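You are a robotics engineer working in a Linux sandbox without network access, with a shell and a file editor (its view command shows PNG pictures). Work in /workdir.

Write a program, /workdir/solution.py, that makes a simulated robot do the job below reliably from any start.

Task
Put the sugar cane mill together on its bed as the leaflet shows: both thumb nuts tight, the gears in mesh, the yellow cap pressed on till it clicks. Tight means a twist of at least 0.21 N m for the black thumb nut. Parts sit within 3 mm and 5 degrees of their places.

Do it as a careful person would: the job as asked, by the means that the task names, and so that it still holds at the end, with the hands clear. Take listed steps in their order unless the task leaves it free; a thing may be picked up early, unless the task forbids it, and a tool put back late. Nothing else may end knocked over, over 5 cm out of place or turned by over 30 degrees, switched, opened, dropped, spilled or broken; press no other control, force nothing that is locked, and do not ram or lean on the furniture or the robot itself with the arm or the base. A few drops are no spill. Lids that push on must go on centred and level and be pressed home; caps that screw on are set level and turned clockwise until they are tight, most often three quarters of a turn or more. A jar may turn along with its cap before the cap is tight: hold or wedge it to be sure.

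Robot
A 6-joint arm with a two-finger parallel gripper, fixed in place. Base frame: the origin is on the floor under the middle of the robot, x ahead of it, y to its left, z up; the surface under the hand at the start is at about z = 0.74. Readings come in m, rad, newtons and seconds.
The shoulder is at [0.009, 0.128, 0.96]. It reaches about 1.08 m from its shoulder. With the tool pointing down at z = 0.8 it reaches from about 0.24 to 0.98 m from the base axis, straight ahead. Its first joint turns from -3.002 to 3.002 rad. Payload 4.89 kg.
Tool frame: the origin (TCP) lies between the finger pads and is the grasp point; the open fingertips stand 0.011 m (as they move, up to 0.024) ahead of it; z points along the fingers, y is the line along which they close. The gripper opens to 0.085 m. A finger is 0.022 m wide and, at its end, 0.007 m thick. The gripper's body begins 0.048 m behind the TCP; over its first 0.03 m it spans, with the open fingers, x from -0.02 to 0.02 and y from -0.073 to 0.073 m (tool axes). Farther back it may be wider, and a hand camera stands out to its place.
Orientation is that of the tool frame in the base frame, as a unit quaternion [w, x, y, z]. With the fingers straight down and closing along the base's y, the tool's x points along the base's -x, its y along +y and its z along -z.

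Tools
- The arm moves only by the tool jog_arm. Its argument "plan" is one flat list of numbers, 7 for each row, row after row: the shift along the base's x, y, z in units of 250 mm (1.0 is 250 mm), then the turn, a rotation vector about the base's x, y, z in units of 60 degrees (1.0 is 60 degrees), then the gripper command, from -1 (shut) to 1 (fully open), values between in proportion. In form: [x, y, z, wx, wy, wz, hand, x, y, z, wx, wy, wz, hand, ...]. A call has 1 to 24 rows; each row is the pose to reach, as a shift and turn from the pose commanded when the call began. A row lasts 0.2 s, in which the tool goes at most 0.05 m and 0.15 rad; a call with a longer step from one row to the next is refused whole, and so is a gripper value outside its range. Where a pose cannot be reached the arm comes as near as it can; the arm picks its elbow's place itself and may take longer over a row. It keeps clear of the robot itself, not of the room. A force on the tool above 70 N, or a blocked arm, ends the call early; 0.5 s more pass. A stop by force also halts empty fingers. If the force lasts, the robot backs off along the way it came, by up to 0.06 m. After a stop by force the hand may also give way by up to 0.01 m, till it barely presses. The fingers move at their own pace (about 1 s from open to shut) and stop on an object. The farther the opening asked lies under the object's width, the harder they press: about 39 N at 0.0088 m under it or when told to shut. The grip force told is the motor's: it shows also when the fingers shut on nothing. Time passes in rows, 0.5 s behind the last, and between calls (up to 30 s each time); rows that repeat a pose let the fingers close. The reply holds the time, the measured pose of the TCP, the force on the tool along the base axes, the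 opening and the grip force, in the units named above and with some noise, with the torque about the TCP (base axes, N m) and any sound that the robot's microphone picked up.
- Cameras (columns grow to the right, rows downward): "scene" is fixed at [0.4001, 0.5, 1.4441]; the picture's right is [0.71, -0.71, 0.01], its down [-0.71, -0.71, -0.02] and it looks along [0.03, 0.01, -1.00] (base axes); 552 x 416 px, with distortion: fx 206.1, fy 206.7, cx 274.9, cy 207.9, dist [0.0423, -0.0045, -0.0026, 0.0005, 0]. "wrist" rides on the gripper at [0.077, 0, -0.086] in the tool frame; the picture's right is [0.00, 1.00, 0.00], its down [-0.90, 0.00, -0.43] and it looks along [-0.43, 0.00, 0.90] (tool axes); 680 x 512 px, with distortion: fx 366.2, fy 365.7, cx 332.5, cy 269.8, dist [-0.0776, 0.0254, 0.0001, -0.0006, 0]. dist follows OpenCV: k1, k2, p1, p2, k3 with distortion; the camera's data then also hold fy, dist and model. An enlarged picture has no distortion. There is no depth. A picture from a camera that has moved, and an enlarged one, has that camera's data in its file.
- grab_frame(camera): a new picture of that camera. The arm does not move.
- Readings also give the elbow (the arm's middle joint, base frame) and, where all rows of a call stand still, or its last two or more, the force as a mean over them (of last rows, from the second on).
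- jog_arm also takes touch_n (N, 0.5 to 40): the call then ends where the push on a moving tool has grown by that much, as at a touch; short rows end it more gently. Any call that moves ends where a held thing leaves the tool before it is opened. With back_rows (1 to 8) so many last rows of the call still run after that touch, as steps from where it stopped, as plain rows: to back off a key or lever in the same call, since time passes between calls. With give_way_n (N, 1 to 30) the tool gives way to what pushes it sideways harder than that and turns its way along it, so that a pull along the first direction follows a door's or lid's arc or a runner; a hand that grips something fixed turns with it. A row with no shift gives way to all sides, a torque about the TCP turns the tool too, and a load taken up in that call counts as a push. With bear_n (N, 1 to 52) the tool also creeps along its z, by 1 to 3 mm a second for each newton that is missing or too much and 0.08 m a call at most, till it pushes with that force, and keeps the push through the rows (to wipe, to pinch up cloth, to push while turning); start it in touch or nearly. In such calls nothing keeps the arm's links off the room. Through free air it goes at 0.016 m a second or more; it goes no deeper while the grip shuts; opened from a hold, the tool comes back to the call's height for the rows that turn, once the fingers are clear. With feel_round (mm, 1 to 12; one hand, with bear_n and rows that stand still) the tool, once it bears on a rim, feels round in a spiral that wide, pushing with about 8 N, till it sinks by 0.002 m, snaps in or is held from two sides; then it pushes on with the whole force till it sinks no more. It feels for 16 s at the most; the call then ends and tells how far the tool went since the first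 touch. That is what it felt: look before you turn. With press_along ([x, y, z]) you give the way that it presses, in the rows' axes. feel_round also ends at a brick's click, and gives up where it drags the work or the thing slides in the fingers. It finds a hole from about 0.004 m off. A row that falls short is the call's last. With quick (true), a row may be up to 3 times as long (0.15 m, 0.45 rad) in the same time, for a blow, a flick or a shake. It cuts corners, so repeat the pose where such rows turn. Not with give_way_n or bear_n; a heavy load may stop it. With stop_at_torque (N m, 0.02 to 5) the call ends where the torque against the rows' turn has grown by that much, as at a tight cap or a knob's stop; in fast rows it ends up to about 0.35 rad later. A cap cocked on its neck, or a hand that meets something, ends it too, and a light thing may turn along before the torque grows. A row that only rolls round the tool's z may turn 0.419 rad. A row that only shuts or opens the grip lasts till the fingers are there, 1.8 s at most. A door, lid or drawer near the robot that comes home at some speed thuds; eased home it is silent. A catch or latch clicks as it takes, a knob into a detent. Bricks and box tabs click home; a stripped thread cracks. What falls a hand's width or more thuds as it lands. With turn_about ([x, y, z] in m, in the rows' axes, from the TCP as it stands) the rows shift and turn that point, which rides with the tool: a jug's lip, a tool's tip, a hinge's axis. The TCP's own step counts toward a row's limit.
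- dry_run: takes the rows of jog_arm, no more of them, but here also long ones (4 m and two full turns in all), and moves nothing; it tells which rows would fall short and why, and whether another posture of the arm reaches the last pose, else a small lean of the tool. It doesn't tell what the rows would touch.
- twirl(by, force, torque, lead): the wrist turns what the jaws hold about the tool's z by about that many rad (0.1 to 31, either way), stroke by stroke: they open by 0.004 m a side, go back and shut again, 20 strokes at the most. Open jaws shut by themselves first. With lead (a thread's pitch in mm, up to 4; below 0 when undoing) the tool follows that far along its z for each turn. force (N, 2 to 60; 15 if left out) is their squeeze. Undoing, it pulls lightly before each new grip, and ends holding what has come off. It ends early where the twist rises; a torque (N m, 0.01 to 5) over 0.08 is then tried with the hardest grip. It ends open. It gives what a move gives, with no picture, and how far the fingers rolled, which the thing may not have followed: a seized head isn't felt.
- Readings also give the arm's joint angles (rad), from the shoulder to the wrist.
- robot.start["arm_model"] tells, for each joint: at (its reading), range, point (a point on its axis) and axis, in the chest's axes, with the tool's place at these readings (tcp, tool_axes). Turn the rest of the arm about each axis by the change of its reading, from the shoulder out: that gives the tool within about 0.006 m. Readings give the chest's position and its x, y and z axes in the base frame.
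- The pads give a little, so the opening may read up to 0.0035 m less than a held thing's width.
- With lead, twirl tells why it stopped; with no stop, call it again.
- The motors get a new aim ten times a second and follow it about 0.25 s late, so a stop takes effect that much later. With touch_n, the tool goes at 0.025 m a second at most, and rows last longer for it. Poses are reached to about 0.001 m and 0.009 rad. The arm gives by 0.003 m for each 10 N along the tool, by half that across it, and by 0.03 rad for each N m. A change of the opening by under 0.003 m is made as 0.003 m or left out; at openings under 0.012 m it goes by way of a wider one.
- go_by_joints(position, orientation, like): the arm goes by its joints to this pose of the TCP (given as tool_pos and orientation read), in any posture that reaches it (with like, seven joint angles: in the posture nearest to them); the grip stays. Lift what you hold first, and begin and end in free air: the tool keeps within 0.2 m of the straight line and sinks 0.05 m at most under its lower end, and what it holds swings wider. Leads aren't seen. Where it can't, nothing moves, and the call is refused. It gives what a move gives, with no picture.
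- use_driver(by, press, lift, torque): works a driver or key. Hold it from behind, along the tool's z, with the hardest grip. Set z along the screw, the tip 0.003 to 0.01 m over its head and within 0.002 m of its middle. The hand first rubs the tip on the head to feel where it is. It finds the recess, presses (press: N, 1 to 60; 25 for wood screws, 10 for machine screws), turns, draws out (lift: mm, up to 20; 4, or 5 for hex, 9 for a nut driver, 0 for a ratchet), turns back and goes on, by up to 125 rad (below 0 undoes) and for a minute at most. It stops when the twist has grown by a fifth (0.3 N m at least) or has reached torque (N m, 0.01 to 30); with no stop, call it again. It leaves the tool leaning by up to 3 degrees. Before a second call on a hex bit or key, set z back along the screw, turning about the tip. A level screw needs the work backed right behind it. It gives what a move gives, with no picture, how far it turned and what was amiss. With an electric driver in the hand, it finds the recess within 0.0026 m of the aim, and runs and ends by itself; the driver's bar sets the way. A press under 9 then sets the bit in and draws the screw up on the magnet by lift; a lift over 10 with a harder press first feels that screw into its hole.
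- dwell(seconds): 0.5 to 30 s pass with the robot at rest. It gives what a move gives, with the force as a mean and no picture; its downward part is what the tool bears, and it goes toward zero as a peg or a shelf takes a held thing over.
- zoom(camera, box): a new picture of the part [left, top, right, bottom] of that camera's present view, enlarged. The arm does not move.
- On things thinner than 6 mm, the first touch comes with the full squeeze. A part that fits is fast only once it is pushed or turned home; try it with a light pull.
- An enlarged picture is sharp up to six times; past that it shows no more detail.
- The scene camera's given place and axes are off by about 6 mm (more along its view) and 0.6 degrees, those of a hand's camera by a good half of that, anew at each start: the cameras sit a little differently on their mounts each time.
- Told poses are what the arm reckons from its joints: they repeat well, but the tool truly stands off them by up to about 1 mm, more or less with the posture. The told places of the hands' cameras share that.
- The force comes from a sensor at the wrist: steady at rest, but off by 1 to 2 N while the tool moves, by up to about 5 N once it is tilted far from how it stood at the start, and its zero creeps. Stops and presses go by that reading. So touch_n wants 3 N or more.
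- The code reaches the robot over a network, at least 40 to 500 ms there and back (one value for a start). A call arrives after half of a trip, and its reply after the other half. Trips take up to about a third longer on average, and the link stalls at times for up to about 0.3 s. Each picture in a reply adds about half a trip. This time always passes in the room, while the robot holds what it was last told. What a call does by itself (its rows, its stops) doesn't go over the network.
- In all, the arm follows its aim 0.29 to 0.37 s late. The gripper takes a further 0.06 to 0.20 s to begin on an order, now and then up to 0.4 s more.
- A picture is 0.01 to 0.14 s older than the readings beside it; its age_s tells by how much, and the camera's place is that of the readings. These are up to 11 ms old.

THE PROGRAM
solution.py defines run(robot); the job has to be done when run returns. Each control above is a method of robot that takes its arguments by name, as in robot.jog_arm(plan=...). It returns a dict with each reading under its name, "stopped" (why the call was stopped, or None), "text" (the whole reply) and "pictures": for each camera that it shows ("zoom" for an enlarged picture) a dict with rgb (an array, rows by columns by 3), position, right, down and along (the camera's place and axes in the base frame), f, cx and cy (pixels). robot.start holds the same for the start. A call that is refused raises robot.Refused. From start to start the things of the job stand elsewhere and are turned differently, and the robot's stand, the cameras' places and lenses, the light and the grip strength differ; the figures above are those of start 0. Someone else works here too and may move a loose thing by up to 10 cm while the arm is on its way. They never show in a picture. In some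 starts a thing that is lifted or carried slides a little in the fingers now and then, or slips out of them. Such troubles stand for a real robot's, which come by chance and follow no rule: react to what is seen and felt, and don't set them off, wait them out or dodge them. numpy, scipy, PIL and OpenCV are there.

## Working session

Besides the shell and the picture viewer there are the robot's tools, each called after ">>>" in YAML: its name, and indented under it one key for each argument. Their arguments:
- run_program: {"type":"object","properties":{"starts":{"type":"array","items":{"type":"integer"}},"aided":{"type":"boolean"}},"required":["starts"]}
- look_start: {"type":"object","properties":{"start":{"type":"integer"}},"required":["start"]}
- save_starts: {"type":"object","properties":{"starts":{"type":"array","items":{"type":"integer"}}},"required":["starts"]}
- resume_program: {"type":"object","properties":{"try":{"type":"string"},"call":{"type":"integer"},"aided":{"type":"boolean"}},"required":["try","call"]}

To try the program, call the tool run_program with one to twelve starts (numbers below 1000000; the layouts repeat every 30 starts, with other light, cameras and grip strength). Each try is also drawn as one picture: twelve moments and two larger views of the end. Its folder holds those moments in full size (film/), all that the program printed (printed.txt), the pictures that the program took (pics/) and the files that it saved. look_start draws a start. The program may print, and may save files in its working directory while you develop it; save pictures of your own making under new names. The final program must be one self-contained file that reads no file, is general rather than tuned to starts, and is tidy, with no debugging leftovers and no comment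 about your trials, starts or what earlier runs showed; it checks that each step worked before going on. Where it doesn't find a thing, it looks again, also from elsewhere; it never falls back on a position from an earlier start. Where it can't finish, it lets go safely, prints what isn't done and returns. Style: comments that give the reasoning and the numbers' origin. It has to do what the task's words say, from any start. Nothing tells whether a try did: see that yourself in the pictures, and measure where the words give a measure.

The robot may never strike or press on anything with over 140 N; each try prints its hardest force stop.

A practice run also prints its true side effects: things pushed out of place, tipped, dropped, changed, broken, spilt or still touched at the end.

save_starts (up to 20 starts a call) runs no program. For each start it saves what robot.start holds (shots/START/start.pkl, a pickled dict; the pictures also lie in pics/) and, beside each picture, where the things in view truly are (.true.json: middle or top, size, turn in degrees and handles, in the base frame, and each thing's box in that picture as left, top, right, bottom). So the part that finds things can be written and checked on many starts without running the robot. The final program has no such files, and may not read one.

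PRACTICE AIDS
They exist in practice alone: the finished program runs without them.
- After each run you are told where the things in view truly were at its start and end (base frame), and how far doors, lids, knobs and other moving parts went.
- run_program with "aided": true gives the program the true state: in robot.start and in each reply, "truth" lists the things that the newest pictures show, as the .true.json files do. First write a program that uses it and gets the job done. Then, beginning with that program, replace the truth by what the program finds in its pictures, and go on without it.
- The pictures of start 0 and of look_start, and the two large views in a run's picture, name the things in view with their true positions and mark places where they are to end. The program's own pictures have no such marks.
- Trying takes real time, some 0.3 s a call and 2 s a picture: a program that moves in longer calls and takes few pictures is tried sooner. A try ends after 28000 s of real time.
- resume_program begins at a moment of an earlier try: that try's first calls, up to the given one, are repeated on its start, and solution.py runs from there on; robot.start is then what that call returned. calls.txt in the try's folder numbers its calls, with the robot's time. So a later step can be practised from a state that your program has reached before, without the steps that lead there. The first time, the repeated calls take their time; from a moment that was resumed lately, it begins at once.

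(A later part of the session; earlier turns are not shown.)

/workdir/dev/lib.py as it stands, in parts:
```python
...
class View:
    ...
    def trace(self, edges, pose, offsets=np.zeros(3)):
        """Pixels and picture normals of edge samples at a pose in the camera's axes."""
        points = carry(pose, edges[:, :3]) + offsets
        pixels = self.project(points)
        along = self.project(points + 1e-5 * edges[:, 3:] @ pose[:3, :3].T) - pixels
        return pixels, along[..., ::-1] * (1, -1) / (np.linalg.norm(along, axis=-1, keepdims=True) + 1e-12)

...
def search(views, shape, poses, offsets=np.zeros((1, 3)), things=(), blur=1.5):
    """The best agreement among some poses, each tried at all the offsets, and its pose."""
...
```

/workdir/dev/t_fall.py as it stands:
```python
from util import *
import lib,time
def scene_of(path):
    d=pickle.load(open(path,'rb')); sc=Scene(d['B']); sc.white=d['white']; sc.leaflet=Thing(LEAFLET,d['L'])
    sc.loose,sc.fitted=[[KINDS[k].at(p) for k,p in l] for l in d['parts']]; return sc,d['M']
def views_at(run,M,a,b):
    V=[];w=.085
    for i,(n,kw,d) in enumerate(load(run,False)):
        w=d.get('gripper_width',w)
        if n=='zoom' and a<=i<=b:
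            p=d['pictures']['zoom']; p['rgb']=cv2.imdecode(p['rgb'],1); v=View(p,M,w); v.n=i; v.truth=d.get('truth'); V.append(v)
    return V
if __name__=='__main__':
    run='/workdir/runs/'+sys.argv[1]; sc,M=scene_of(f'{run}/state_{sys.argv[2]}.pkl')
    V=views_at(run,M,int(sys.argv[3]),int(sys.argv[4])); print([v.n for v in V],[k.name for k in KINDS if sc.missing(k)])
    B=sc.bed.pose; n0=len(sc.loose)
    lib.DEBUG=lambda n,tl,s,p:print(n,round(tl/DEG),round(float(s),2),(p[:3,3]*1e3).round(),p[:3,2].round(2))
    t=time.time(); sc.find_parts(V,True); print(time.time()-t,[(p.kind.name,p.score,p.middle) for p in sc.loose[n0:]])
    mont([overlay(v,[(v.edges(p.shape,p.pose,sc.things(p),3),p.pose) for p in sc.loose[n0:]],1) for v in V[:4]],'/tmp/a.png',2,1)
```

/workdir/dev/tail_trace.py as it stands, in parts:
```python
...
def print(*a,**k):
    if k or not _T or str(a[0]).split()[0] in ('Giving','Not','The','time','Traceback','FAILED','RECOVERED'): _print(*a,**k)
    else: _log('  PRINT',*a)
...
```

```bash
cd /workdir; show(){ awk -F'[][]' -v lo=$2 -v hi=$3 '{split($2,a," "); if (a[1]>=lo && a[1]<=hi) print}' runs/$1/trace.txt | cut -c1-190; }; echo == 43; show 021_start43 308 375; echo == 33; show 021_start33 132 147; echo == 45; show 021_start45 421 440
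```

```text
== 43
[ 308    677]       on_place pillar 0.84 [-0.7 -0.4  1.5  0.   0.  -0. ]
[ 308    677]   PRINT pillar: fitted
[ 308    677] go_at top plate 
[ 308    677] inspect <top plate [354.   4. -29.] tilt 0> 
[ 310    680]       confirm thumb nut 0.8 [ 0.6  1.  -0.   0.  -0.  -0. ]
[ 310    680]       confirm thumb nut 0.79 [ 0.6  0.6  0.1 -0.  -0.   0. ]
[ 311    680]       confirm top plate 0.89 [ 0.1 -1.   0.1  0.   0.   0. ]
[ 311    680]    check -> (True, '<top plate [354.   5. -29.] tilt 0>')
[ 311    680] take <top plate at [354.   5. -29.] worth 5.6 lean 0 w 44 open 56 slide 0 lifts True goal_up True> 
[ 314    686]       confirm top plate 0.85 [-0.8 -0.2  0.1  0.  -0.   0. ]
[ 317    691]    grip -> (44.1, 36.6, array([-0.5,  0.2, -0.4, -0.2, -0.2,  0.1]))
[ 320    705]       in hand [0.75, 0.7, 0.68] 0.75 [ 1.1 -1.  -0.4  0.1  0.   0.1]
[ 322    708]    carry_over -> [-0.1  0.   3.4  0.1 -0.1 -0.1]
[ 323    713]       touch after 27.8 of 60.9 at 3 N
[ 324    718]       touch after 25.2 of 33.1 at 6 N
[ 324    718]    lower -> (True, array([ 0.7,  0.5,  5.4,  0. , -0.6, -0.1]))
[ 328    723]       on_place top plate 0.68 [-0.2 -0.8  1.6  0.  -0.5  0.1]
[ 328    723]   PRINT top plate: fitted
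[ 328    723] go_at thumb nut 
[ 328    723] inspect <thumb nut [382.  97. -27.] tilt 0> 
[ 330    728]       confirm gear 0.74 [ 1.   0.4 -0.  -0.   0.   0. ]
[ 331    728]       confirm thumb nut 0.83 [ 0.6  0.1  0.1  0.1 -0.1 -0. ]
[ 331    728]    check -> (True, '<thumb nut [382.  97. -27.] tilt 0>')
[ 331    728] take <thumb nut at [382.  97. -27.] worth 6.0 lean 0 w 30 open 42 slide 0 lifts True goal_up True> 
[ 334    732]       confirm thumb nut 0.8 [ 0.4  0.4  0.3  0.1 -0.1  0. ]
[ 337    738]    grip -> (30.0, 35.2, array([ 0.1,  0.1,  1. , -0.2, -0. ,  0.3]))
[ 340    748]       in hand [0.88, 0.83, 0.81] 0.88 [ 0.4  0.2 -0.1  0.  -0.   0.1]
[ 342    752]    carry_over -> [-0.2  0.4  4.1 -0.  -0.2  0. ]
[ 343    755]       touch after 16.2 of 19.1 at 3 N
[ 343    755]    lower -> (True, array([ 0.7,  0.3,  7.9, -0. , -0.2,  0. ]))
[ 345    890]       ** twirl None the twist at the wrist rose to the torque asked for
[ 345    890]    tighten -> (True, 2.2)
[ 349    896]       on_place thumb nut 0.74 [-0.2  0.2  2.6 -0.  -0.  -0. ]
[ 349    896]   PRINT thumb nut: fitted
[ 349    896] go_at thumb nut 
[ 349    896] inspect <thumb nut [ 414. -124.  -26.] tilt 0> 
[ 352    901]       confirm thumb nut 0.82 [ 0.1  0.3  0.   0.1 -0.1 -0. ]
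[ 352    901]    check -> (True, '<thumb nut [ 414. -124.  -26.] tilt 0>')
[ 352    901] take <thumb nut at [ 414. -124.  -26.] worth 6.0 lean 0 w 30 open 42 slide 0 lifts True goal_up True> 
[ 355    905]       confirm thumb nut 0.81 [ 0.6  0.3 -0.1  0.1 -0.1 -0. ]
[ 358    910]    grip -> (30.0, 33.5, array([-0.1, -0.5, -0.4,  0.5, -0.1, -0.3]))
[ 360    917]       in hand [0.87, 0.81, 0.79] 0.87 [ 0.2 -0.3  0.2 -0.   0.   0. ]
[ 362    921]    carry_over -> [-0.5  0.2  3.1 -0.   0.1 -0. ]
[ 363    924]       touch after 12.8 of 18.1 at 3 N
[ 364    925]       touch after 0.1 of 5.3 at 6 N
[ 364    925]    lower -> (True, array([ 0.1,  0.1, 10.2, -0. ,  0. , -0. ]))
[ 367   1118]       ** twirl None the grip shut on nothing
[ 368   1120]       ** twirl None the jaws are shut, and hold nothing
[ 369   1122]       ** twirl None the jaws are shut, and hold nothing
[ 369   1122]    tighten -> (False, 23.0)
[ 373   1128]       on_place thumb nut 0.74 [-0.8 -0.2 10.9  0.1 -0.3  0. ]
[ 373   1128]   !! go_at it is not fast
[ 373   1128]   PRINT thumb nut: it is not fast
[ 373   1128] go_at thumb nut 
[ 375   1130]       on_place thumb nut 0.83 [-0.9 -0.3 10.7  0.1 -0.3 -0. ]
[ 375   1130] in_place thumb nut [<<run_path>.Grasp object at 0 0.010685610123342903 
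== 33
[ 132    296]       on_place king roller 0.74 [ 0.1  0.5  0.8 -0.1  0.1 -0.1]
[ 132    296]   PRINT king roller: fitted
[ 132    296] go_at side roller 
[ 132    296] inspect <side roller [-228. -185.   18.] tilt 0> 
[ 134    301]       confirm rack 0.91 [ 0.2 -0.4  0.   0.   0.   0.1]
[ 134    301]       confirm crank 0.86 [ 0.8 -0.6 -0.1  0.1  0.   0.2]
[ 134    301]       confirm pillar 0.7 [-0.1 -0.1  0.  -0.   0.  -0. ]
[ 135    301]       confirm side roller 0.84 [-0.1  0.4  0.2  0.   0.2  1.6]
[ 135    301]    check -> (True, '<side roller [-229. -185.   19.] tilt 0>')
[ 136    301]       square 0.76 [0.2 0.4 0.  0.  0.  0. ]
[ 136    301] take <side roller at [-229. -185.   19.] worth 5.8 lean 0 w 8 open 20 slide 0 lifts True goal_up True> 
[ 139    308]       confirm side roller 0.8 [ 0.  -0.4 -0.1 -0.1 -0.  -0. ]
[ 142    314]    grip -> (8.4, 39.6, array([-0.1, -0.2, -0.8, -0.1,  0.1,  0. ]))
[ 143    318]       ** jog_arm None stopped in row 8: the held thing left the tool; the commanded pose is now the measured one
[ 143    318]   !! carry_over a move ended early: stopped in row 8: the held thing left the tool; the commanded pose is now the measured one
[ 143    318]   !! go_at a move ended early: stopped in row 8: the held thing left the tool; the commanded pose is now the measured one
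[ 143    318]   PRINT side roller: a move ended early: stopped in row 8: the held thing left the tool; the commanded pose is now the measured one
[ 144    320]       ** jog_arm thud, thud None
[ 145    322] go_at side roller 
[ 145    322] take_stock [-118. -163.   73.] 
== 45
[ 421   1295]       on_place crank 0.64 [ 0.8  0.2  2.6 -0.1  0.1  0.8]
[ 421   1295]   PRINT crank: fitted
[ 421   1295] go_at cap 
[ 421   1295] inspect <cap [474. -92. -26.] tilt 0> 
[ 425   1303]       confirm cap 0.91 [ 0.5  0.2 -0.3 -0.   0.1 -0. ]
[ 425   1303]    check -> (True, '<cap [475. -91. -27.] tilt 0>')
[ 425   1303] take <cap at [475. -91. -27.] worth 6.0 lean 0 w 22 open 34 slide 0 lifts True goal_up True> 
[ 428   1308]       confirm cap 0.85 [-0.2  0.1  0.4 -0.   0.  -0. ]
[ 431   1314]    grip -> (21.5, 21.7, array([ 0. ,  0.1, -0. ,  0.3,  0.1, -0.3]))
[ 433   1326]       ** jog_arm None stopped in row 5: the held thing left the tool; the commanded pose is now the measured one
[ 433   1326]   !! carry_over a move ended early: stopped in row 5: the held thing left the tool; the commanded pose is now the measured one
[ 433   1326]   !! go_at a move ended early: stopped in row 5: the held thing left the tool; the commanded pose is now the measured one
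[ 433   1326]   PRINT cap: a move ended early: stopped in row 5: the held thing left the tool; the commanded pose is now the measured one
[ 435   1329]       ** jog_arm thud, thud, thud None
[ 435   1329] go_at cap 
[ 438   1336]       on_place cap 0.18 [ 0.3 -1.3  0.  -0.   0.  -0. ]
[ 438   1336] take_stock [  0. -27. 144.] 
```

```bash
cd /workdir; sed -n 140,146p runs/021_start33/calls.txt | cut -c1-400; echo; sed -n 428,437p runs/021_start45/calls.txt | cut -c1-300; cat dev/t_calls.py dev/t_show.py dev/t_slips.py
```

```text
140 310.0 s jog_arm
141 312.7 s jog_arm
142 314.4 s jog_arm
143 318.5 s jog_arm
144 320.2 s jog_arm
145 322.4 s jog_arm
146 328.3 s jog_arm

428 1308.5 s zoom
429 1309.9 s jog_arm
430 1312.4 s jog_arm
431 1314.0 s jog_arm
432 1323.9 s jog_arm
433 1325.6 s jog_arm
434 1327.2 s jog_arm
435 1329.3 s jog_arm
436 1333.8 s jog_arm
437 1335.9 s jog_arm
from util import *
run=sys.argv[1]; a,b=map(int,sys.argv[2:4]); name=sys.argv[4] if len(sys.argv)>4 else None
L=load('/workdir/runs/'+run,False)
for i,(n,kw,d) in enumerate(L):
    if a<=i<=b:
        k={x:v for x,v in kw.items() if x not in('plan','box','camera')}
        if 'plan' in kw: p=np.reshape(kw['plan'],(-1,7)); k['rows']=len(p); k['end']=(p[-1,:3]*250).round(1).tolist()
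        t=[(x['centre'],x['tilt'],x['yaw']) for x in d.get('truth') or [] if name and name in x['name']] if n=='zoom' else ''
        print(i,n,k,d.get('time'),d.get('tool_pos'),'F',d.get('force'),d.get('mean force',''),'M',d.get('moment'),d.get('gripper_width'),d.get('gripper_force'),t,d.get('stopped') and d['stopped'][:90] or '')
from t_fall import *
run='/workdir/runs/'+sys.argv[1]; M=pickle.load(open(sorted(glob.glob(run+'/state_*'))[0],'rb'))['M']
ims=[]
for a in sys.argv[3:]:
    lo,hi=map(int,a.split('-'))
    for v in views_at(run,M,lo,hi):
        im=v.rgb[...,::-1].copy(); k=float(sys.argv[2])
        im=cv2.resize(cv2.getRectSubPix(im,(int(680*k),int(512*k)),(340,256)),(510,384),interpolation=cv2.INTER_CUBIC); im=(255*(im/255.)**.7).astype(np.uint8)
        cv2.putText(im,str(v.n),(2,14),0,.5,(255,0,0),1); ims.append(im)
mont(ims,'/tmp/a.png',3,1)
from util import *
import re
for run in sys.argv[1:]:
    L=load('/workdir/runs/'+run,False); tr=open(f'/workdir/runs/{run}/trace.txt').read().split('\n')
    for i,(n,kw,d) in enumerate(L):
        if d.get('stopped') and 'left the tool' in d['stopped']:
            j=max(k for k in range(i) if L[k][2].get('gripper_force',0)>5 and (L[k-1][2].get('gripper_force') or 0)<5 and L[k-1][0]!='zoom')
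            name=[l for l in tr if ' take <' in l and int(l[1:5])<=i][-1].split('<')[1].split(' at')[0]
            p0,p1=np.array(L[j][2]['tool_pos']),np.array(d['tool_pos'])
            key={'king roller':'king','side roller':'side','thumb nut':'nut'}.get(name,name)
            seen=[(t['centre'],t['tilt']) for k in range(i,min(i+9,len(L))) for t in L[k][2].get('truth') or [] if key in t['name'] and L[k][0]=='zoom']
            best=min(seen,key=lambda s:np.linalg.norm((np.array(s[0])-p1)[:2])) if seen else None
            print(run,i,name,'dt',round(d['time']-L[j][2]['time'],1),d['stopped'][11:17],'of',len(kw.get('plan',[]))//7,'up',round((p1-p0)[2]*1e3),'along',round(np.linalg.norm((p1-p0)[:2])*1e3),d.get('heard'),'->',best and (round(np.linalg.norm((np.array(best[0])-p1)[:2])*1e3),round(np.linalg.norm((np.array(best[0])-p0)[:2])*1e3),best[0][2],best[1]))
```

```bash
cd /workdir; python3 - <<'E'
import re,glob,collections,numpy as np
np.set_printoptions(precision=1,suppress=True,linewidth=220)
D=collections.defaultdict(list)
for f in sorted(glob.glob('runs/01[5-9]*/trace.txt')+glob.glob('runs/02*/trace.txt')):
    kind=None; touches=[]; cur=None
    for l in open(f):
        m=re.search(r'\] go_at (.*?) $',l.rstrip('\n'))
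        if m: kind=m[1]
        if 'carry_over ->' in l or 'grip ->' in l: touches=[]
        m=re.search(r'touch after (.*?) of .* at (.*?) N',l)
        if m: touches.append((float(m[1]),float(m[2])))
        m=re.search(r'lower -> \((\w+), array\(\[(.*?)\]',l)
        if m: cur=[f[5:-10],m[1],np.array(m[2].split(','),float),touches,None,None]; D[kind].append(cur)
        m=re.search(r'tighten -> \((\w+), (.*?)\)',l)
        if m and cur: cur[5]=float(m[2])
        m=re.search(r'on_place .*? ([\d.]+) \[(.*?)\]',l)
        if m and cur and cur[4] is None: cur[4]=(float(m[1]),np.array(m[2].split(),float))
for k,L in D.items():
    z=np.array([c[2][2] for c in L]); v=np.array([c[4][1][2] for c in L if c[4]]); s=np.array([c[4][0] for c in L if c[4]])
    print(k,len(L),'felt',np.percentile(z,[0,10,50,90,100]),'seen',np.percentile(v,[0,10,50,90,100]),'score',np.percentile(s*100,[0,10,50]), 'tight',[c[5] for c in L if c[5] is not None])
    for c in L:
        if len(c[3])>1 or c[1]!='True' or c[2][2]-np.median(z)>1.6: print('     ',c[0],c[1],c[2],c[3],c[4])
E
```

```text
strainer 20 felt [-1.3 -0.5  0.1  0.7  1.2] seen [-1.1 -0.4 -0.1  0.2  0.5] score [80.  87.9 91. ] tight []
      015_start0 True [-0.1  0.7  0.6  0.3  0.1 -0.2] [(5.9, 3.0), (8.6, 6.0)] (0.87, array([-0.3,  0.6,  0.1,  0. ,  0. ,  0. ]))
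      019_start41 True [ 0.6 -0.9 -1.3 -0.   0.5 -0.2] [(6.2, 3.0), (1.1, 6.0)] (0.9, array([ 0.5, -0.6, -0.2,  0.1,  0. ,  0. ]))
      020_start9 True [-0.1 -0.2  0.1  0.  -0.2 -0.1] [(7.0, 3.0), (8.9, 6.0)] (0.94, array([-0.2, -0.3, -0.3,  0. ,  0. , -0. ]))
bush 59 felt [-0.8 -0.4  0.1  0.6  0.9] seen [-0.5 -0.   0.4  0.8  1.2] score [80.  84.8 91. ] tight []
      018_start39 True [ 0.2  0.6  0.3 -0.1 -0.3 -0.2] [(5.1, 3.0), (10.6, 6.0)] (0.91, array([-0. , -0.3,  0.6,  0. , -0. , -0. ]))
      020_start9 True [-0.3 -0.2  0.3 -0.1  0.1  0.3] [(6.1, 3.0), (9.9, 6.0)] (0.93, array([-0.2, -0.9,  0.3,  0.1,  0. , -0. ]))
      021_start43 True [0.3 0.9 0.4 0.2 0.  0. ] [(5.7, 3.0), (10.4, 6.0)] (0.91, array([-0.9, -0.2,  0.6,  0. ,  0. , -0. ]))
king roller 18 felt [-0.6 -0.1  0.1  0.6  0.7] seen [-0.6 -0.4  0.6  0.7  0.8] score [53.  62.3 73.5] tight []
side roller 36 felt [-0.5 -0.3  0.3  1.1 14.1] seen [0.4 0.7 1.5 2.1 2.4] score [71.  75.8 82. ] tight []
      021_start43 False [ 1.1  2.4 14.1  0.2 -0.   0. ] [(3.5, 3.0), (0.3, 6.0), (0.8, 4.0), (0.4, 6.0), (0.8, 4.0), (0.4, 6.0), (0.2, 4.0), (0.9, 6.0)] None
      021_start43 True [-0.1 -0.1  5.2 -0.  -0.1  0. ] [(14.3, 3.0), (0.2, 6.0)] (0.83, array([ 0.6, -0.4,  1.7, -0.1,  0.2,  0.2]))
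pillar 32 felt [-0.4 -0.1  0.3  1.2  2.1] seen [-0.6  0.   0.6  1.4  2.2] score [60.  68.2 80. ] tight []
      015_start10 True [-1.2 -0.2  0.6 -0.2  0.9 -0.3] [(23.8, 3.0), (0.1, 6.0), (0.0, 4.0)] (0.83, array([-0.2, -1.2, -0. ,  0.1,  0.1, -0. ]))
      015_start17 True [ 0.3 -0.3  0.8 -0.1  0.  -0.1] [(23.7, 3.0), (0.1, 6.0), (0.1, 4.0)] (0.7, array([ 0.4, -0.5,  1.3,  0. , -0.2, -0. ]))
      018_start36 True [ 0.4  0.6 -0.2  0.6 -0.   0.2] [(4.3, 3.0), (20.1, 6.0), (0.1, 4.0)] (0.74, array([-0.5, -0.1,  0.4,  0.1, -0.2, -0. ]))
      019_start37 True [-0.1 -0.3  0.1 -0.6 -0.1  0.2] [(24.3, 3.0), (0.0, 6.0), (0.1, 4.0)] (0.83, array([ 0. , -0.6,  0.8,  0.1, -0.1,  0. ]))
      019_start41 True [-0.6 -0.3  0.3  0.1 -0.   0.3] [(23.6, 3.0), (0.1, 6.0), (0.1, 4.0)] (0.71, array([ 0. , -0.9,  0.5,  0.1,  0.1,  0. ]))
      019_start42 True [-2.   0.2  2.1  0.5  0.4 -1.4] [(0.0, 3.0), (0.0, 6.0), (22.6, 4.0), (0.0, 6.0)] (0.84, array([-0.8,  0.1,  1.1,  0.1, -0.1, -0. ]))
      019_start42 True [ 0.5 -0.   1.2 -0.1  0.1 -0.2] [(22.7, 3.0), (79.9, 6.0)] (0.76, array([-0.6, -0.1,  1.2,  0.1, -0.1, -0. ]))
      020_start46 True [ 0.4  1.4  0.6  0.5  0.1 -0.1] [(23.7, 3.0), (0.0, 6.0), (0.1, 4.0)] (0.78, array([-1.2,  0. ,  1.4,  0. , -0.2, -0. ]))
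      020_start9 True [ 0.5 -0.5  0.3 -0.  -0.2  0.1] [(23.9, 3.0), (0.0, 6.0), (0.1, 4.0)] (0.79, array([ 0.6, -0. ,  0.6,  0.1,  0. , -0. ]))
      021_start43 True [ 0.2  0.1  0.6  0.2  0.2 -0.1] [(23.0, 3.0), (0.1, 6.0), (0.0, 4.0)] (0.84, array([-0.7, -0.4,  1.5,  0. ,  0. , -0. ]))
top plate 15 felt [-0.8 -0.3  0.3  3.5  5.4] seen [-0.6 -0.3 -0.1  0.5  1.6] score [64. 67. 70.] tight []
      015_start17 True [-0.1  0.   0.3  0.2 -0.2 -0.1] [(51.3, 3.0), (7.4, 6.0)] (0.68, array([ 0.6, -0.2,  0.6,  0. , -0. , -0.1]))
      020_start9 True [ 0.3  0.9  5.4 -0.1 -0.7  0.4] [(50.5, 3.0), (2.2, 6.0)] (0.72, array([-0.2,  0.4, -0.1,  0. ,  0.1,  0.2]))
      021_start43 True [ 0.7  0.5  5.4  0.  -0.6 -0.1] [(27.8, 3.0), (25.2, 6.0)] (0.68, array([-0.2, -0.8,  1.6,  0. , -0.5,  0.1]))
thumb nut 39 felt [ 7.   7.4  7.9 11.  12.2] seen [-0.5  0.3  1.  11.8 12.7] score [60.  66.4 77. ] tight [0.3, 3.4, 2.2, 0.3, 3.8, 2.9, 3.3, 0.2, 3.8, 4.2, 4.1, 3.2, -1.4, 2.3, 3.4, 1.7, 1.5, 0.6, 2.5, 2.0, 1.7, 2.6, 3.4, 1.4, 2.2, 23.0, 22.6, 23.3, 23.2, 23.1, 22.9, 23.4, 23.0, 23.3, 23.4, 3.4, 3.0, 5.6, 0.7]
      015_start10 True [-0.2  0.6  7.4  0.  -0.1 -0.1] [(3.8, 3.0), (12.7, 6.0)] (0.82, array([-0.4, -0. ,  0.9,  0. ,  0. , -0. ]))
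      018_start31 True [-0.4 -0.   7.9 -0.3 -0.1 -0.4] [(3.7, 3.0), (12.2, 6.0)] (0.74, array([-0.2, -0.7,  0.8, -0. , -0. ,  0. ]))
      018_start36 True [-0.6  0.3  7.8  0.1  0.1 -0.3] [(3.6, 3.0), (12.7, 6.0)] (0.8, array([-0.2, -0.5,  0.7,  0.1, -0.1, -0. ]))
      019_start41 True [-0.3 -0.1  7.7  0.2 -0.8 -0.7] [(3.2, 3.0), (0.5, 6.0), (0.0, 4.0)] (0.6, array([ 0.1, -0.6,  0.7,  0.2,  0.1,  0. ]))
      019_start41 True [-0.7 -0.3  7.9 -0.2  0.1  0.1] [(3.1, 3.0), (12.5, 6.0)] (0.64, array([-0.1, -0.4,  0.3,  0.2,  0.1,  0. ]))
      019_start42 True [-0.1 -0.1  8.3 -0.  -0.1 -0.2] [(3.3, 3.0), (12.4, 6.0)] (0.77, array([-0.1,  0. ,  1. ,  0.1, -0.1,  0. ]))
      020_start46 True [ 0.3  0.6  8.5  0.1 -0.3 -0.1] [(2.7, 3.0), (12.9, 6.0)] (0.81, array([-0.3, -0.1,  1. ,  0.1, -0.1,  0. ]))
      020_start9 True [ 0.4 -0.8  7.6 -0.2 -0.2  0.2] [(4.0, 3.0), (12.4, 6.0)] (0.84, array([ 0.4, -0.2,  0.9,  0.1,  0.1,  0. ]))
      021_start43 True [ 0.1  0.1 10.2 -0.   0.  -0. ] [(12.8, 3.0), (0.1, 6.0)] (0.74, array([-0.8, -0.2, 10.9,  0.1, -0.3,  0. ]))
      021_start43 True [-0.1  0.2 10.7  0.1  0.1  0. ] [(0.0, 3.0), (0.1, 6.0)] (0.82, array([-0.8,  0.2, 12.7,  0.1, -0.3, -0. ]))
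      021_start43 True [-0.1 -0.  11.2  0.2  0.   0.3] [(0.1, 3.0), (0.0, 6.0)] (0.72, array([-0.6,  0.1, 10.9,  0.2, -0.4,  0. ]))
      021_start43 True [ 0.1  0.2 10.3  0.   0.  -0.2] [(0.1, 3.0), (0.0, 6.0)] (0.74, array([-0.1,  0.1, 12.3,  0.1, -0.3,  0. ]))
      021_start43 True [-0.1 -0.1 11.7 -0.1  0.   0. ] [(0.0, 3.0), (0.1, 6.0)] (0.75, array([-0.4,  0.6, 11.2,  0.1, -0.3,  0. ]))
      021_start43 True [-0.1  0.  11.6  0.  -0.   0. ] [(0.0, 3.0), (0.1, 6.0)] (0.74, array([-0.7, -0. , 11.2,  0.2, -0.4,  0. ]))
      021_start43 True [-0.1  0.2 11.  -0.1  0.  -0.1] [(0.1, 3.0), (0.1, 6.0)] (0.83, array([-0.2, -0.2, 11.7,  0. , -0.5,  0. ]))
      021_start43 True [-0.1 -0.2 10.9  0.1  0.   0.2] [(0.1, 3.0), (0.0, 6.0)] (0.76, array([-0. ,  0.1, 11.7,  0.1, -0.3,  0. ]))
      021_start43 True [-0.2  0.2 12.2 -0.2  0.   0.2] [(0.1, 3.0), (0.1, 6.0)] (0.73, array([-0.5, -0.2, 12.2,  0.1, -0.3,  0. ]))
      021_start45 True [-0.5 -0.1  7.2  0.3  0.2 -0. ] [(4.7, 3.0), (12.4, 6.0)] (0.82, array([-0.3, -0.7,  0.9, -0. ,  0.1, -0. ]))
gear 42 felt [-0.5 -0.4  0.   0.5  0.8] seen [-0.8 -0.4  0.2  0.8  1. ] score [67.  75.1 83. ] tight []
crank 13 felt [-2.1 -0.2  0.2  2.5  3.1] seen [-0.9 -0.6 -0.3  2.2  3.9] score [64.  64.6 75. ] tight []
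      015_start17 True [ 0.9 -0.4  2.7 -0.1 -0.7 -0.2] [(22.5, 3.0), (1.1, 6.0)] (0.69, array([ 1.2, -0.2,  3.9, -0.2,  0.2,  0.1]))
      020_start46 True [ 1.4 -0.   3.1 -0.1 -0.6  0.3] [(16.6, 3.0), (6.5, 6.0)] (0.64, array([-1. ,  0. ,  0.5, -0.1, -0. ,  0.7]))
cap 12 felt [0.2 0.3 0.7 1.3 1.3] seen [-0.7 -0.6  0.3  0.5  0.9] score [69.  74.3 80. ] tight []
      015_start0 True [ 0.6 -0.6  0.7 -0.2  0.2 -0.2] [(13.3, 3.0), (1.0, 12.0)] (0.78, array([-0.1,  0.2,  0.5, -0.1, -0. , -0. ]))
      018_start31 True [ 0.5  0.4  0.7 -0.   0.   0.4] [(14.0, 3.0), (1.4, 12.0)] (0.78, array([ 0.3,  0.6, -0.1, -0.1, -0.1,  0. ]))
      018_start36 True [ 0.3  0.2  0.3 -0.1  0.1  0. ] [(13.6, 3.0), (1.4, 12.0)] (0.81, array([ 0.1,  0.5,  0.5, -0.1, -0. , -0. ]))
      019_start37 True [0.7 0.3 0.8 0.2 0.2 0.1] [(13.2, 3.0), (1.0, 12.0)] (0.77, array([0.4, 0.2, 0.5, 0.1, 0.1, 0. ]))
      019_start41 True [ 0.1  0.   0.9 -0.2 -0.1  0.2] [(12.4, 3.0), (1.3, 12.0)] (0.74, array([ 0.4,  0.6,  0.4, -0. ,  0. ,  0. ]))
      020_start14 True [ 0.4 -0.4  1.1  0.   0.1  0.1] [(13.5, 3.0), (1.4, 12.0)] (0.85, array([ 0.7, -0. , -0.7, -0.1,  0. , -0. ]))
      020_start46 True [-0.  -0.5  1.3  0.1  0.2  0. ] [(12.4, 3.0), (1.6, 12.0)] (0.82, array([ 0.3,  0.2,  0.9, -0.1, -0.1,  0. ]))
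      020_start5 True [-0.2 -0.2  0.3  0.   0.2  0.2] [(13.4, 3.0), (1.3, 12.0)] (0.69, array([-0.3, -0.1,  0.4, -0. ,  0. , -0. ]))
```

```bash
cd /workdir/dev; python3 t_calls.py 021_start43 317 346 | cut -c1-260; python3 t_show.py 021_start43 1 320-320 328-328 349-349 373-373 375-375 409-409
```

```text
317 jog_arm {'rows': 2, 'end': [0.0, 0.0, 0.0]} 691.1 [0.6931, 0.4018, 0.7639] F [0.7, -0.7, 1.1] [0.33, -0.46, 1.26] M [0.05, 0.15, 0.03] 0.0441 36.6  
318 jog_arm {'rows': 24, 'end': [-126.6, 232.6, 58.7]} 700.0 [0.5665, 0.6347, 0.8223] F [0.8, -0.5, -2.6]  M [0.07, 0.09, 0.0] 0.0441 36.3  
319 jog_arm {'rows': 23, 'end': [-128.4, 15.2, 115.3]} 705.3 [0.4376, 0.649, 0.9377] F [0.5, -0.5, -1.7]  M [0.05, 0.04, 0.01] 0.0441 36.6  
320 zoom {} None None F None  M None None None [] 
321 jog_arm {'rows': 3, 'end': [0.5, 0.6, -8.8]} 707.1 [0.4381, 0.6501, 0.9289] F [0.2, -0.7, -1.8]  M [0.09, 0.01, 0.03] 0.0441 36.7  
322 jog_arm {'rows': 2, 'end': [-1.1, -0.4, -2.3]} 708.2 [0.4369, 0.6498, 0.926] F [0.3, -0.2, -2.2]  M [0.0, 0.05, 0.01] 0.0441 36.9  
323 jog_arm {'touch_n': 3, 'rows': 24, 'end': [0.0, 0.0, -35.6]} 713.2 [0.4373, 0.6498, 0.8982] F [0.7, -0.6, -2.3]  M [0.05, 0.11, 0.01] 0.0441 36.4  stopped in row 22: the force on the tool changed by as much as was asked; the commanded po
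324 jog_arm {'touch_n': 6, 'rows': 23, 'end': [0.0, 0.0, -33.1]} 717.9 [0.4377, 0.6497, 0.873] F [0.9, 0.0, -1.4]  M [0.02, 0.04, 0.02] 0.0441 36.8  stopped in row 20: the force on the tool changed by as much as was asked; the commanded po
325 jog_arm {'rows': 2, 'end': [0.0, 0.0, 0.0]} 719.3 [0.4378, 0.6497, 0.8731] F [0.5, -0.8, 0.7] [0.55, -0.63, 0.35] M [0.1, 0.05, 0.0] 0.0495 0.2  
326 jog_arm {'rows': 6, 'end': [0.2, 0.0, 53.2]} 721.2 [0.4376, 0.6495, 0.9262] F [0.9, -0.3, 0.0]  M [0.0, 0.11, 0.0] 0.0495 0.1  
327 jog_arm {'rows': 2, 'end': [0.0, 0.0, 0.0]} 722.9 [0.4376, 0.6495, 0.9263] F [1.1, -0.6, 0.0] [0.96, -0.43, 0.01] M [0.05, 0.14, 0.0] 0.085 0.0  
328 zoom {} None None F None  M None None None [] 
329 jog_arm {'rows': 21, 'end': [303.0, -223.4, -12.0]} 728.2 [0.7406, 0.4258, 0.914] F [0.7, -0.1, 0.3]  M [-0.02, 0.08, 0.0] 0.085 0.1  
330 zoom {} None None F None  M None None None [] 
331 zoom {} None None F None  M None None None [] 
332 jog_arm {'rows': 2, 'end': [0.0, 0.0, 0.0]} 730.5 [0.7406, 0.4258, 0.9141] F [0.8, -0.3, 0.8] [0.76, -0.1, 0.51] M [0.01, 0.1, 0.01] 0.0421 0.1  
333 jog_arm {'rows': 6, 'end': [37.1, 22.1, -120.6]} 732.5 [0.7772, 0.4478, 0.7932] F [0.5, -0.2, 0.4]  M [0.03, 0.08, 0.03] 0.0421 0.0  
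334 zoom {} None None F None  M None None None [] 
335 jog_arm {'rows': 2, 'end': [-0.0, 0.5, -4.6]} 733.9 [0.7779, 0.4487, 0.7896] F [1.3, -0.6, 0.4]  M [0.07, 0.18, 0.03] 0.0421 0.0  
336 jog_arm {'touch_n': 5, 'rows': 8, 'end': [-0.0, -0.4, -22.9]} 736.2 [0.7777, 0.4483, 0.7657] F [1.1, -0.3, 0.7]  M [0.0, 0.14, 0.0] 0.0421 0.2  
337 jog_arm {'rows': 2, 'end': [0.0, 0.0, 0.0]} 737.7 [0.7777, 0.4483, 0.7657] F [1.0, -0.2, 0.6] [1.01, -0.2, 0.59] M [-0.01, 0.15, 0.0] 0.03 35.2  
338 jog_arm {'rows': 24, 'end': [-374.5, 314.0, 117.7]} 746.6 [0.4034, 0.7623, 0.8831] F [1.0, -0.2, 0.2]  M [0.02, 0.15, 0.0] 0.03 35.0  
339 jog_arm {'rows': 5, 'end': [-38.9, -38.9, 31.0]} 748.3 [0.3636, 0.7231, 0.9148] F [1.3, -0.2, 0.9]  M [0.0, 0.17, 0.0] 0.03 34.7  
340 zoom {} None None F None  M None None None [] 
341 jog_arm {'rows': 3, 'end': [0.7, 0.2, -9.4]} 750.9 [0.365, 0.7233, 0.9056] F [0.8, -0.5, 0.8]  M [0.06, 0.1, 0.02] 0.03 34.8  
342 jog_arm {'rows': 2, 'end': [-0.5, 0.2, -2.3]} 752.0 [0.3641, 0.7237, 0.9034] F [1.2, -0.3, 0.9]  M [0.05, 0.15, 0.01] 0.03 35.2  
343 jog_arm {'touch_n': 3, 'rows': 13, 'end': [0.0, 0.0, -19.1]} 755.1 [0.3649, 0.7241, 0.8872] F [0.7, 0.1, 0.5]  M [0.0, 0.03, 0.01] 0.03 34.9  stopped in row 12: the force on the tool changed by as much as was asked; the commanded po
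344 twirl {'by': 31, 'lead': 1.25, 'torque': 0.3} 819.8 [0.3651, 0.7237, 0.8837] F [0.9, -0.1, 0.7] [0.78, -0.25, 0.57] M [0.0, 0.1, 0.01] 0.0449 0.1  
345 twirl {'by': 31, 'lead': 1.25, 'torque': 0.3} 890.2 [0.3648, 0.7246, 0.8815] F [1.3, -0.3, 0.4] [1.19, -0.24, 0.4] M [0.04, 0.18, 0.0] 0.0452 0.0  the twist at the wrist rose to the torque asked for
346 jog_arm {'rows': 2, 'end': [0.0, 0.0, 0.0]} 891.6 [0.3648, 0.7246, 0.8815] F [1.3, -0.4, 0.4] [1.22, -0.31, 0.4] M [0.06, 0.18, 0.0] 0.0359 0.0  
```

View /tmp/a.png

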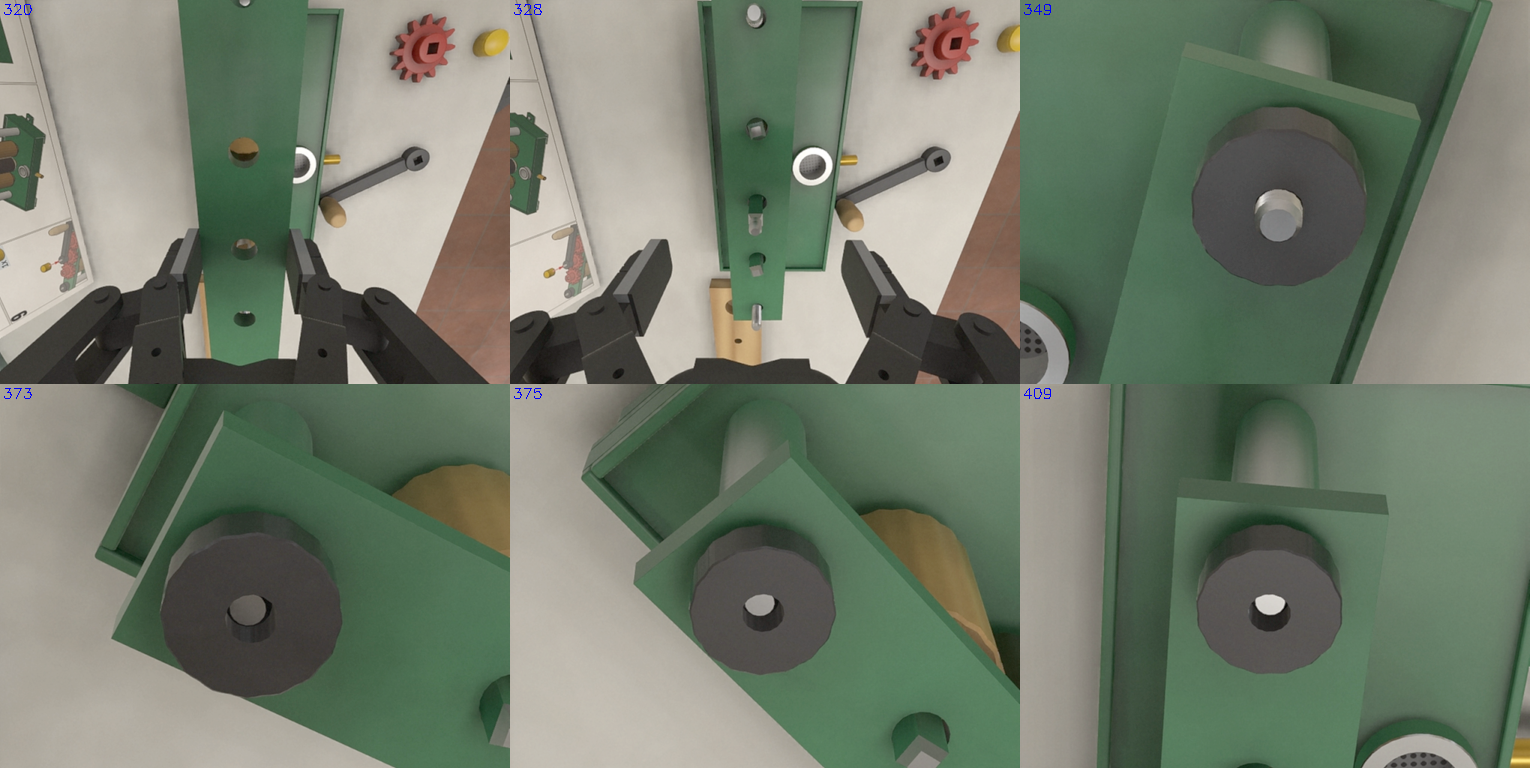

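```bash
cd /workdir; awk -F'[][]' '{split($2,a," "); if (a[1]>=194 && a[1]<=308) print}' runs/021_start43/trace.txt | grep -v "  confirm" | cut -c1-190; cd dev;  python3 t_calls.py 021_start43 208 226 | cut -c1-240; grep -m1 -A1 "set_up" ../runs/021_start43/trace.txt
```

```text
[ 194    402]       on_place king roller 0.74 [ 1.   0.4  0.4  0.2 -0.1  0.6]
[ 194    402]   PRINT king roller: fitted
[ 194    402] go_at side roller 
[ 194    402] inspect <side roller [-34. 111.  18.] tilt 0> 
[ 197    404]    check -> (True, '<side roller [-35. 112.  18.] tilt 0>')
[ 198    404]       square 0.78 [ 0.6 -0.1  0.   0.   0.   0. ]
[ 198    404] take <side roller at [-35. 112.  18.] worth 6.0 lean 0 w 8 open 20 slide 0 lifts True goal_up True> 
[ 204    414]    grip -> (8.6, 38.9, array([-0.1, -0.1, -0.4,  0.4, -0.2,  0.1]))
[ 206    420]       in hand [0.82, 0.77, 0.75] 0.82 [ 1.1  1.2 -0.2 -0.  -0.   0. ]
[ 208    424]    carry_over -> [ 0.8 -0.1  3.9  0.2  0.1  0. ]
[ 209    425]       touch after 3.5 of 22.4 at 3 N
[ 210    427]       touch after 0.3 of 18.9 at 6 N
[ 212    445]       touch after 0.8 of 18.2 at 4 N
[ 213    446]       touch after 0.4 of 18.3 at 6 N
[ 215    465]       touch after 0.8 of 17.5 at 4 N
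[ 216    466]       touch after 0.4 of 17.5 at 6 N
[ 218    485]       touch after 0.2 of 16.6 at 4 N
[ 219    486]       touch after 0.9 of 16.6 at 6 N
[ 219    486]    lower -> (False, array([ 1.1,  2.4, 14.1,  0.2, -0. ,  0. ]))
[ 221    489]       in hand [0.45, 0.48, 0.72] 0.72 [ 2.6 -0.5 -6.8  0.4 -3.2  0. ]
[ 223    493]    carry_over -> [ 0.3 -0.3  3.6 -0.  -0.1  0. ]
[ 224    496]       touch after 14.3 of 22.1 at 3 N
[ 225    497]       touch after 0.2 of 7.8 at 6 N
[ 225    497]    lower -> (True, array([-0.1, -0.1,  5.2, -0. , -0.1,  0. ]))
[ 229    502]       on_place side roller 0.83 [ 0.6 -0.4  1.7 -0.1  0.2  0.2]
[ 229    502]   PRINT side roller: fitted
[ 229    502] go_at side roller 
[ 229    502] inspect <side roller [-369. -210.   18.] tilt 0> 
[ 232    508]    check -> (True, '<side roller [-369. -209.   18.] tilt 0>')
[ 233    508]       square 0.73 [0.1 0.4 0.  0.  0.  0. ]
[ 233    508] take <side roller at [-369. -209.   18.] worth 5.9 lean 0 w 8 open 20 slide 0 lifts True goal_up True> 
[ 239    519]    grip -> (8.6, 38.8, array([-0.1, -0.5, -0.4, -0. ,  0.1,  0.1]))
[ 242    532]       in hand [0.78, 0.71, 0.7] 0.78 [ 1.3  0.6  0.1 -0.1 -0.   0.1]
[ 244    536]    carry_over -> [ 0.7  0.5  4.1  0.2  0.1 -0.2]
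[ 245    540]       touch after 19.8 of 22.6 at 3 N
[ 245    540]    lower -> (True, array([ 0.4,  0.2,  0.3,  0.2,  0.1, -0.2]))
[ 249    545]       on_place side roller 0.82 [ 0.1 -1.2  1.9 -0.   0.3  0. ]
[ 249    545]   PRINT side roller: fitted
[ 249    545] go_at pillar 
[ 249    545] inspect <pillar [-173. -219.    2.] tilt 0> 
[ 252    551]    check -> (True, '<pillar [-173. -219.    2.] tilt 0>')
[ 252    551] take <pillar at [-173. -219.    2.] worth 6.0 lean 0 w 22 open 34 slide 0 lifts True goal_up True> 
[ 258    561]    grip -> (21.8, 36.7, array([-0.8, -0.2, -0.4, -0.1, -0.3,  0.4]))
[ 260    566]       in hand [0.86, 0.8, 0.78] 0.86 [ 0.5 -0.5 -0.   0.1 -0.1  0.2]
[ 262    569]    carry_over -> [-0.1 -0.6  4.2  0.  -0.2 -0.1]
[ 265    585]       touch after 103.0 of 106.7 at 3 N
[ 265    585]    lower -> (True, array([ 0.2, -0.4,  1.2,  0. , -0.2, -0.1]))
[ 269    590]       on_place pillar 0.85 [-0.3  0.1  0.6  0.   0.1 -0. ]
[ 269    590]   PRINT pillar: fitted
[ 269    590] go_at pillar 
[ 269    590] inspect <pillar [-294.  171.    1.] tilt 0> 
[ 272    593]    check -> (True, '<pillar [-295.  172.    1.] tilt 0>')
[ 272    593] make_way <pillar [-295.  172.    1.] tilt 0> 0.0015 
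[ 272    593] take <pillar at [-295.  172.    1.] worth 4.5 lean 30 w 22 open 34 slide 0 lifts True goal_up True> 
[ 278    615]    grip -> (21.1, 33.4, array([-0.2, -0.3,  0.3,  0. ,  0. ,  0.2]))
[ 278    615] put_down [-286. -106.  -34.] 
[ 280    620]       in hand [0.55, 0.49, 0.37] 0.55 [ 0.9 -0.2  0.3  0.1 -0.1  0.1]
[ 282    622]    carry_over -> [-0.1  0.8  4.1  0.2  0.  -0.2]
[ 283    624]       touch after 3.6 of 12.1 at 3.0 N
[ 285    628] go_at pillar 
[ 285    628] inspect <pillar [-287. -106.    2.] tilt 0> 
[ 289    632]    check -> (True, '<pillar [-287. -106.    2.] tilt 0>')
[ 289    632] take <pillar at [-287. -106.    2.] worth 6.0 lean 0 w 22 open 34 slide 0 lifts True goal_up True> 
[ 295    643]    grip -> (21.1, 34.5, array([ 0. , -0. ,  0.1,  0.1, -0.3,  0.1]))
[ 298    652]       in hand [0.88, 0.83, 0.81] 0.88 [-0.4 -0.4  0.1  0.1  0.1  0.2]
[ 300    655]    carry_over -> [-0.4 -0.5  3.7 -0.2 -0.2 -0.1]
[ 301    660]       touch after 23.0 of 106.2 at 3 N
[ 302    661]       touch after 0.1 of 83.2 at 6 N
[ 304    672]       touch after 0.0 of 3.1 at 4 N
[ 304    672]    lower -> (True, array([ 0.2,  0.1,  0.6,  0.2,  0.2, -0.1]))
[ 308    677]       on_place pillar 0.84 [-0.7 -0.4  1.5  0.   0.  -0. ]
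[ 308    677]   PRINT pillar: fitted
[ 308    677] go_at top plate 
[ 308    677] inspect <top plate [354.   4. -29.] tilt 0> 
208 jog_arm {'rows': 2, 'end': [0.8, -1.7, -2.0]} 423.6 [0.4039, 0.6823, 0.8994] F [0.6, 0.0, -1.0]  M [-0.01, 0.08, 0.02] 0.0086 38.6  
209 jog_arm {'touch_n': 3, 'rows': 15, 'end': [0.0, 0.0, -22.4]} 425.2 [0.4041, 0.6825, 0.8959] F [0.7, -0.1, -1.7]  M [0.01, 0.08, 0.02] 0.0086 38.9  stopped in row 5: the force on the tool changed by as much as was asked; the commanded po
210 jog_arm {'touch_n': 6, 'rows': 13, 'end': [0.0, 0.0, -18.9]} 426.6 [0.4043, 0.6827, 0.8957] F [0.8, -0.2, 0.3]  M [0.05, 0.08, 0.02] 0.0086 38.9  stopped in row 4: the force on the tool changed by as much as was asked; the commanded pos
211 jog_arm {'bear_n': 8, 'feel_round': 2, 'rows': 5, 'end': [0.0, 0.0, 0.0]} 443.9 [0.4044, 0.6845, 0.8952] F [-0.8, -0.8, 6.6] [0.65, -0.32, 6.4] M [-0.04, 0.28, 0.02] 0.0086 38.8  
212 jog_arm {'touch_n': 4, 'rows': 13, 'end': [0.0, 0.0, -18.2]} 445.0 [0.4044, 0.6837, 0.8953] F [0.5, 0.6, 0.3]  M [-0.02, 0.16, -0.01] 0.0086 38.7  stopped in row 3: the force on the tool changed by as much as was asked; the commanded po
213 jog_arm {'touch_n': 6, 'rows': 13, 'end': [0.0, 0.0, -18.3]} 446.4 [0.4046, 0.684, 0.8953] F [0.8, 0.0, 0.7]  M [0.01, 0.11, 0.02] 0.0086 38.8  stopped in row 4: the force on the tool changed by as much as was asked; the commanded pos
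214 jog_arm {'bear_n': 8, 'feel_round': 2, 'rows': 5, 'end': [0.0, 0.0, 0.0]} 463.6 [0.4046, 0.6855, 0.8945] F [0.0, -0.9, 6.7] [0.41, -0.47, 6.52] M [-0.04, 0.17, 0.02] 0.0086 39.0  
215 jog_arm {'touch_n': 4, 'rows': 12, 'end': [0.0, 0.0, -17.5]} 464.9 [0.4041, 0.6861, 0.8945] F [0.1, -0.1, 0.6]  M [0.06, 0.11, 0.01] 0.0086 38.5  stopped in row 3: the force on the tool changed by as much as was asked; the commanded pos
216 jog_arm {'touch_n': 6, 'rows': 12, 'end': [0.0, 0.0, -17.5]} 466.3 [0.4044, 0.6859, 0.8945] F [0.6, -0.2, 1.0]  M [0.08, 0.03, 0.03] 0.0086 38.3  stopped in row 4: the force on the tool changed by as much as was asked; the commanded pos
217 jog_arm {'bear_n': 8, 'feel_round': 4, 'rows': 5, 'end': [0.0, 0.0, 0.0]} 483.6 [0.4052, 0.6855, 0.8936] F [-0.1, 1.2, 5.9] [0.29, -0.26, 6.36] M [0.2, 0.13, 0.01] 0.0086 38.5  
218 jog_arm {'touch_n': 4, 'rows': 12, 'end': [0.0, 0.0, -16.6]} 484.9 [0.4053, 0.6853, 0.8936] F [0.8, 0.0, 0.8]  M [0.02, 0.07, 0.01] 0.0086 39.1  stopped in row 3: the force on the tool changed by as much as was asked; the commanded pos
219 jog_arm {'touch_n': 6, 'rows': 12, 'end': [0.0, 0.0, -16.6]} 486.4 [0.4052, 0.6844, 0.8936] F [0.2, 0.7, -0.1]  M [0.02, 0.06, 0.03] 0.0086 38.7  stopped in row 4: the force on the tool changed by as much as was asked; the commanded pos
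220 jog_arm {'rows': 7, 'end': [-1.9, -1.3, 16.9]} 488.7 [0.4035, 0.6831, 0.9104] F [1.2, -0.1, -0.6]  M [0.0, 0.14, 0.0] 0.0086 38.9  
221 zoom {} None None F None  M None None None [] 
222 jog_arm {'rows': 4, 'end': [2.1, 0.7, -15.5]} 491.6 [0.4058, 0.6835, 0.8948] F [0.4, -0.4, -1.3]  M [0.03, 0.06, 0.01] 0.0086 38.0  
223 jog_arm {'rows': 2, 'end': [-0.4, -0.5, -2.2]} 492.7 [0.4054, 0.6826, 0.8922] F [0.1, -0.1, -1.2]  M [-0.02, -0.01, 0.02] 0.0086 39.4  
224 jog_arm {'touch_n': 3, 'rows': 15, 'end': [0.0, 0.0, -22.1]} 495.8 [0.4051, 0.6829, 0.8779] F [1.0, 0.0, -1.4]  M [-0.01, 0.14, 0.02] 0.0086 38.3  stopped in row 12: the force on the tool changed by as much as was asked; the commanded p
225 jog_arm {'touch_n': 6, 'rows': 6, 'end': [0.0, 0.0, -7.8]} 497.2 [0.4052, 0.683, 0.8778] F [0.8, -0.1, -1.5]  M [-0.01, 0.1, 0.02] 0.0086 38.6  stopped in row 4: the force on the tool changed by as much as was asked; the commanded pos
226 jog_arm {'rows': 2, 'end': [0.0, 0.0, 0.0]} 498.5 [0.4054, 0.6831, 0.8779] F [0.4, 0.1, 0.7] [0.58, 0.0, 0.15] M [-0.04, 0.05, 0.02] 0.0148 0.1  
[  64    155]    set_up -> (array([ 2.6 ,  1.63, -9.38,  0.16, -0.18, -0.21]), array([438.14, 649.75, 771.98,   0.  ,   0.  , -44.98]))
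[  64    155] go_at strainer 
```

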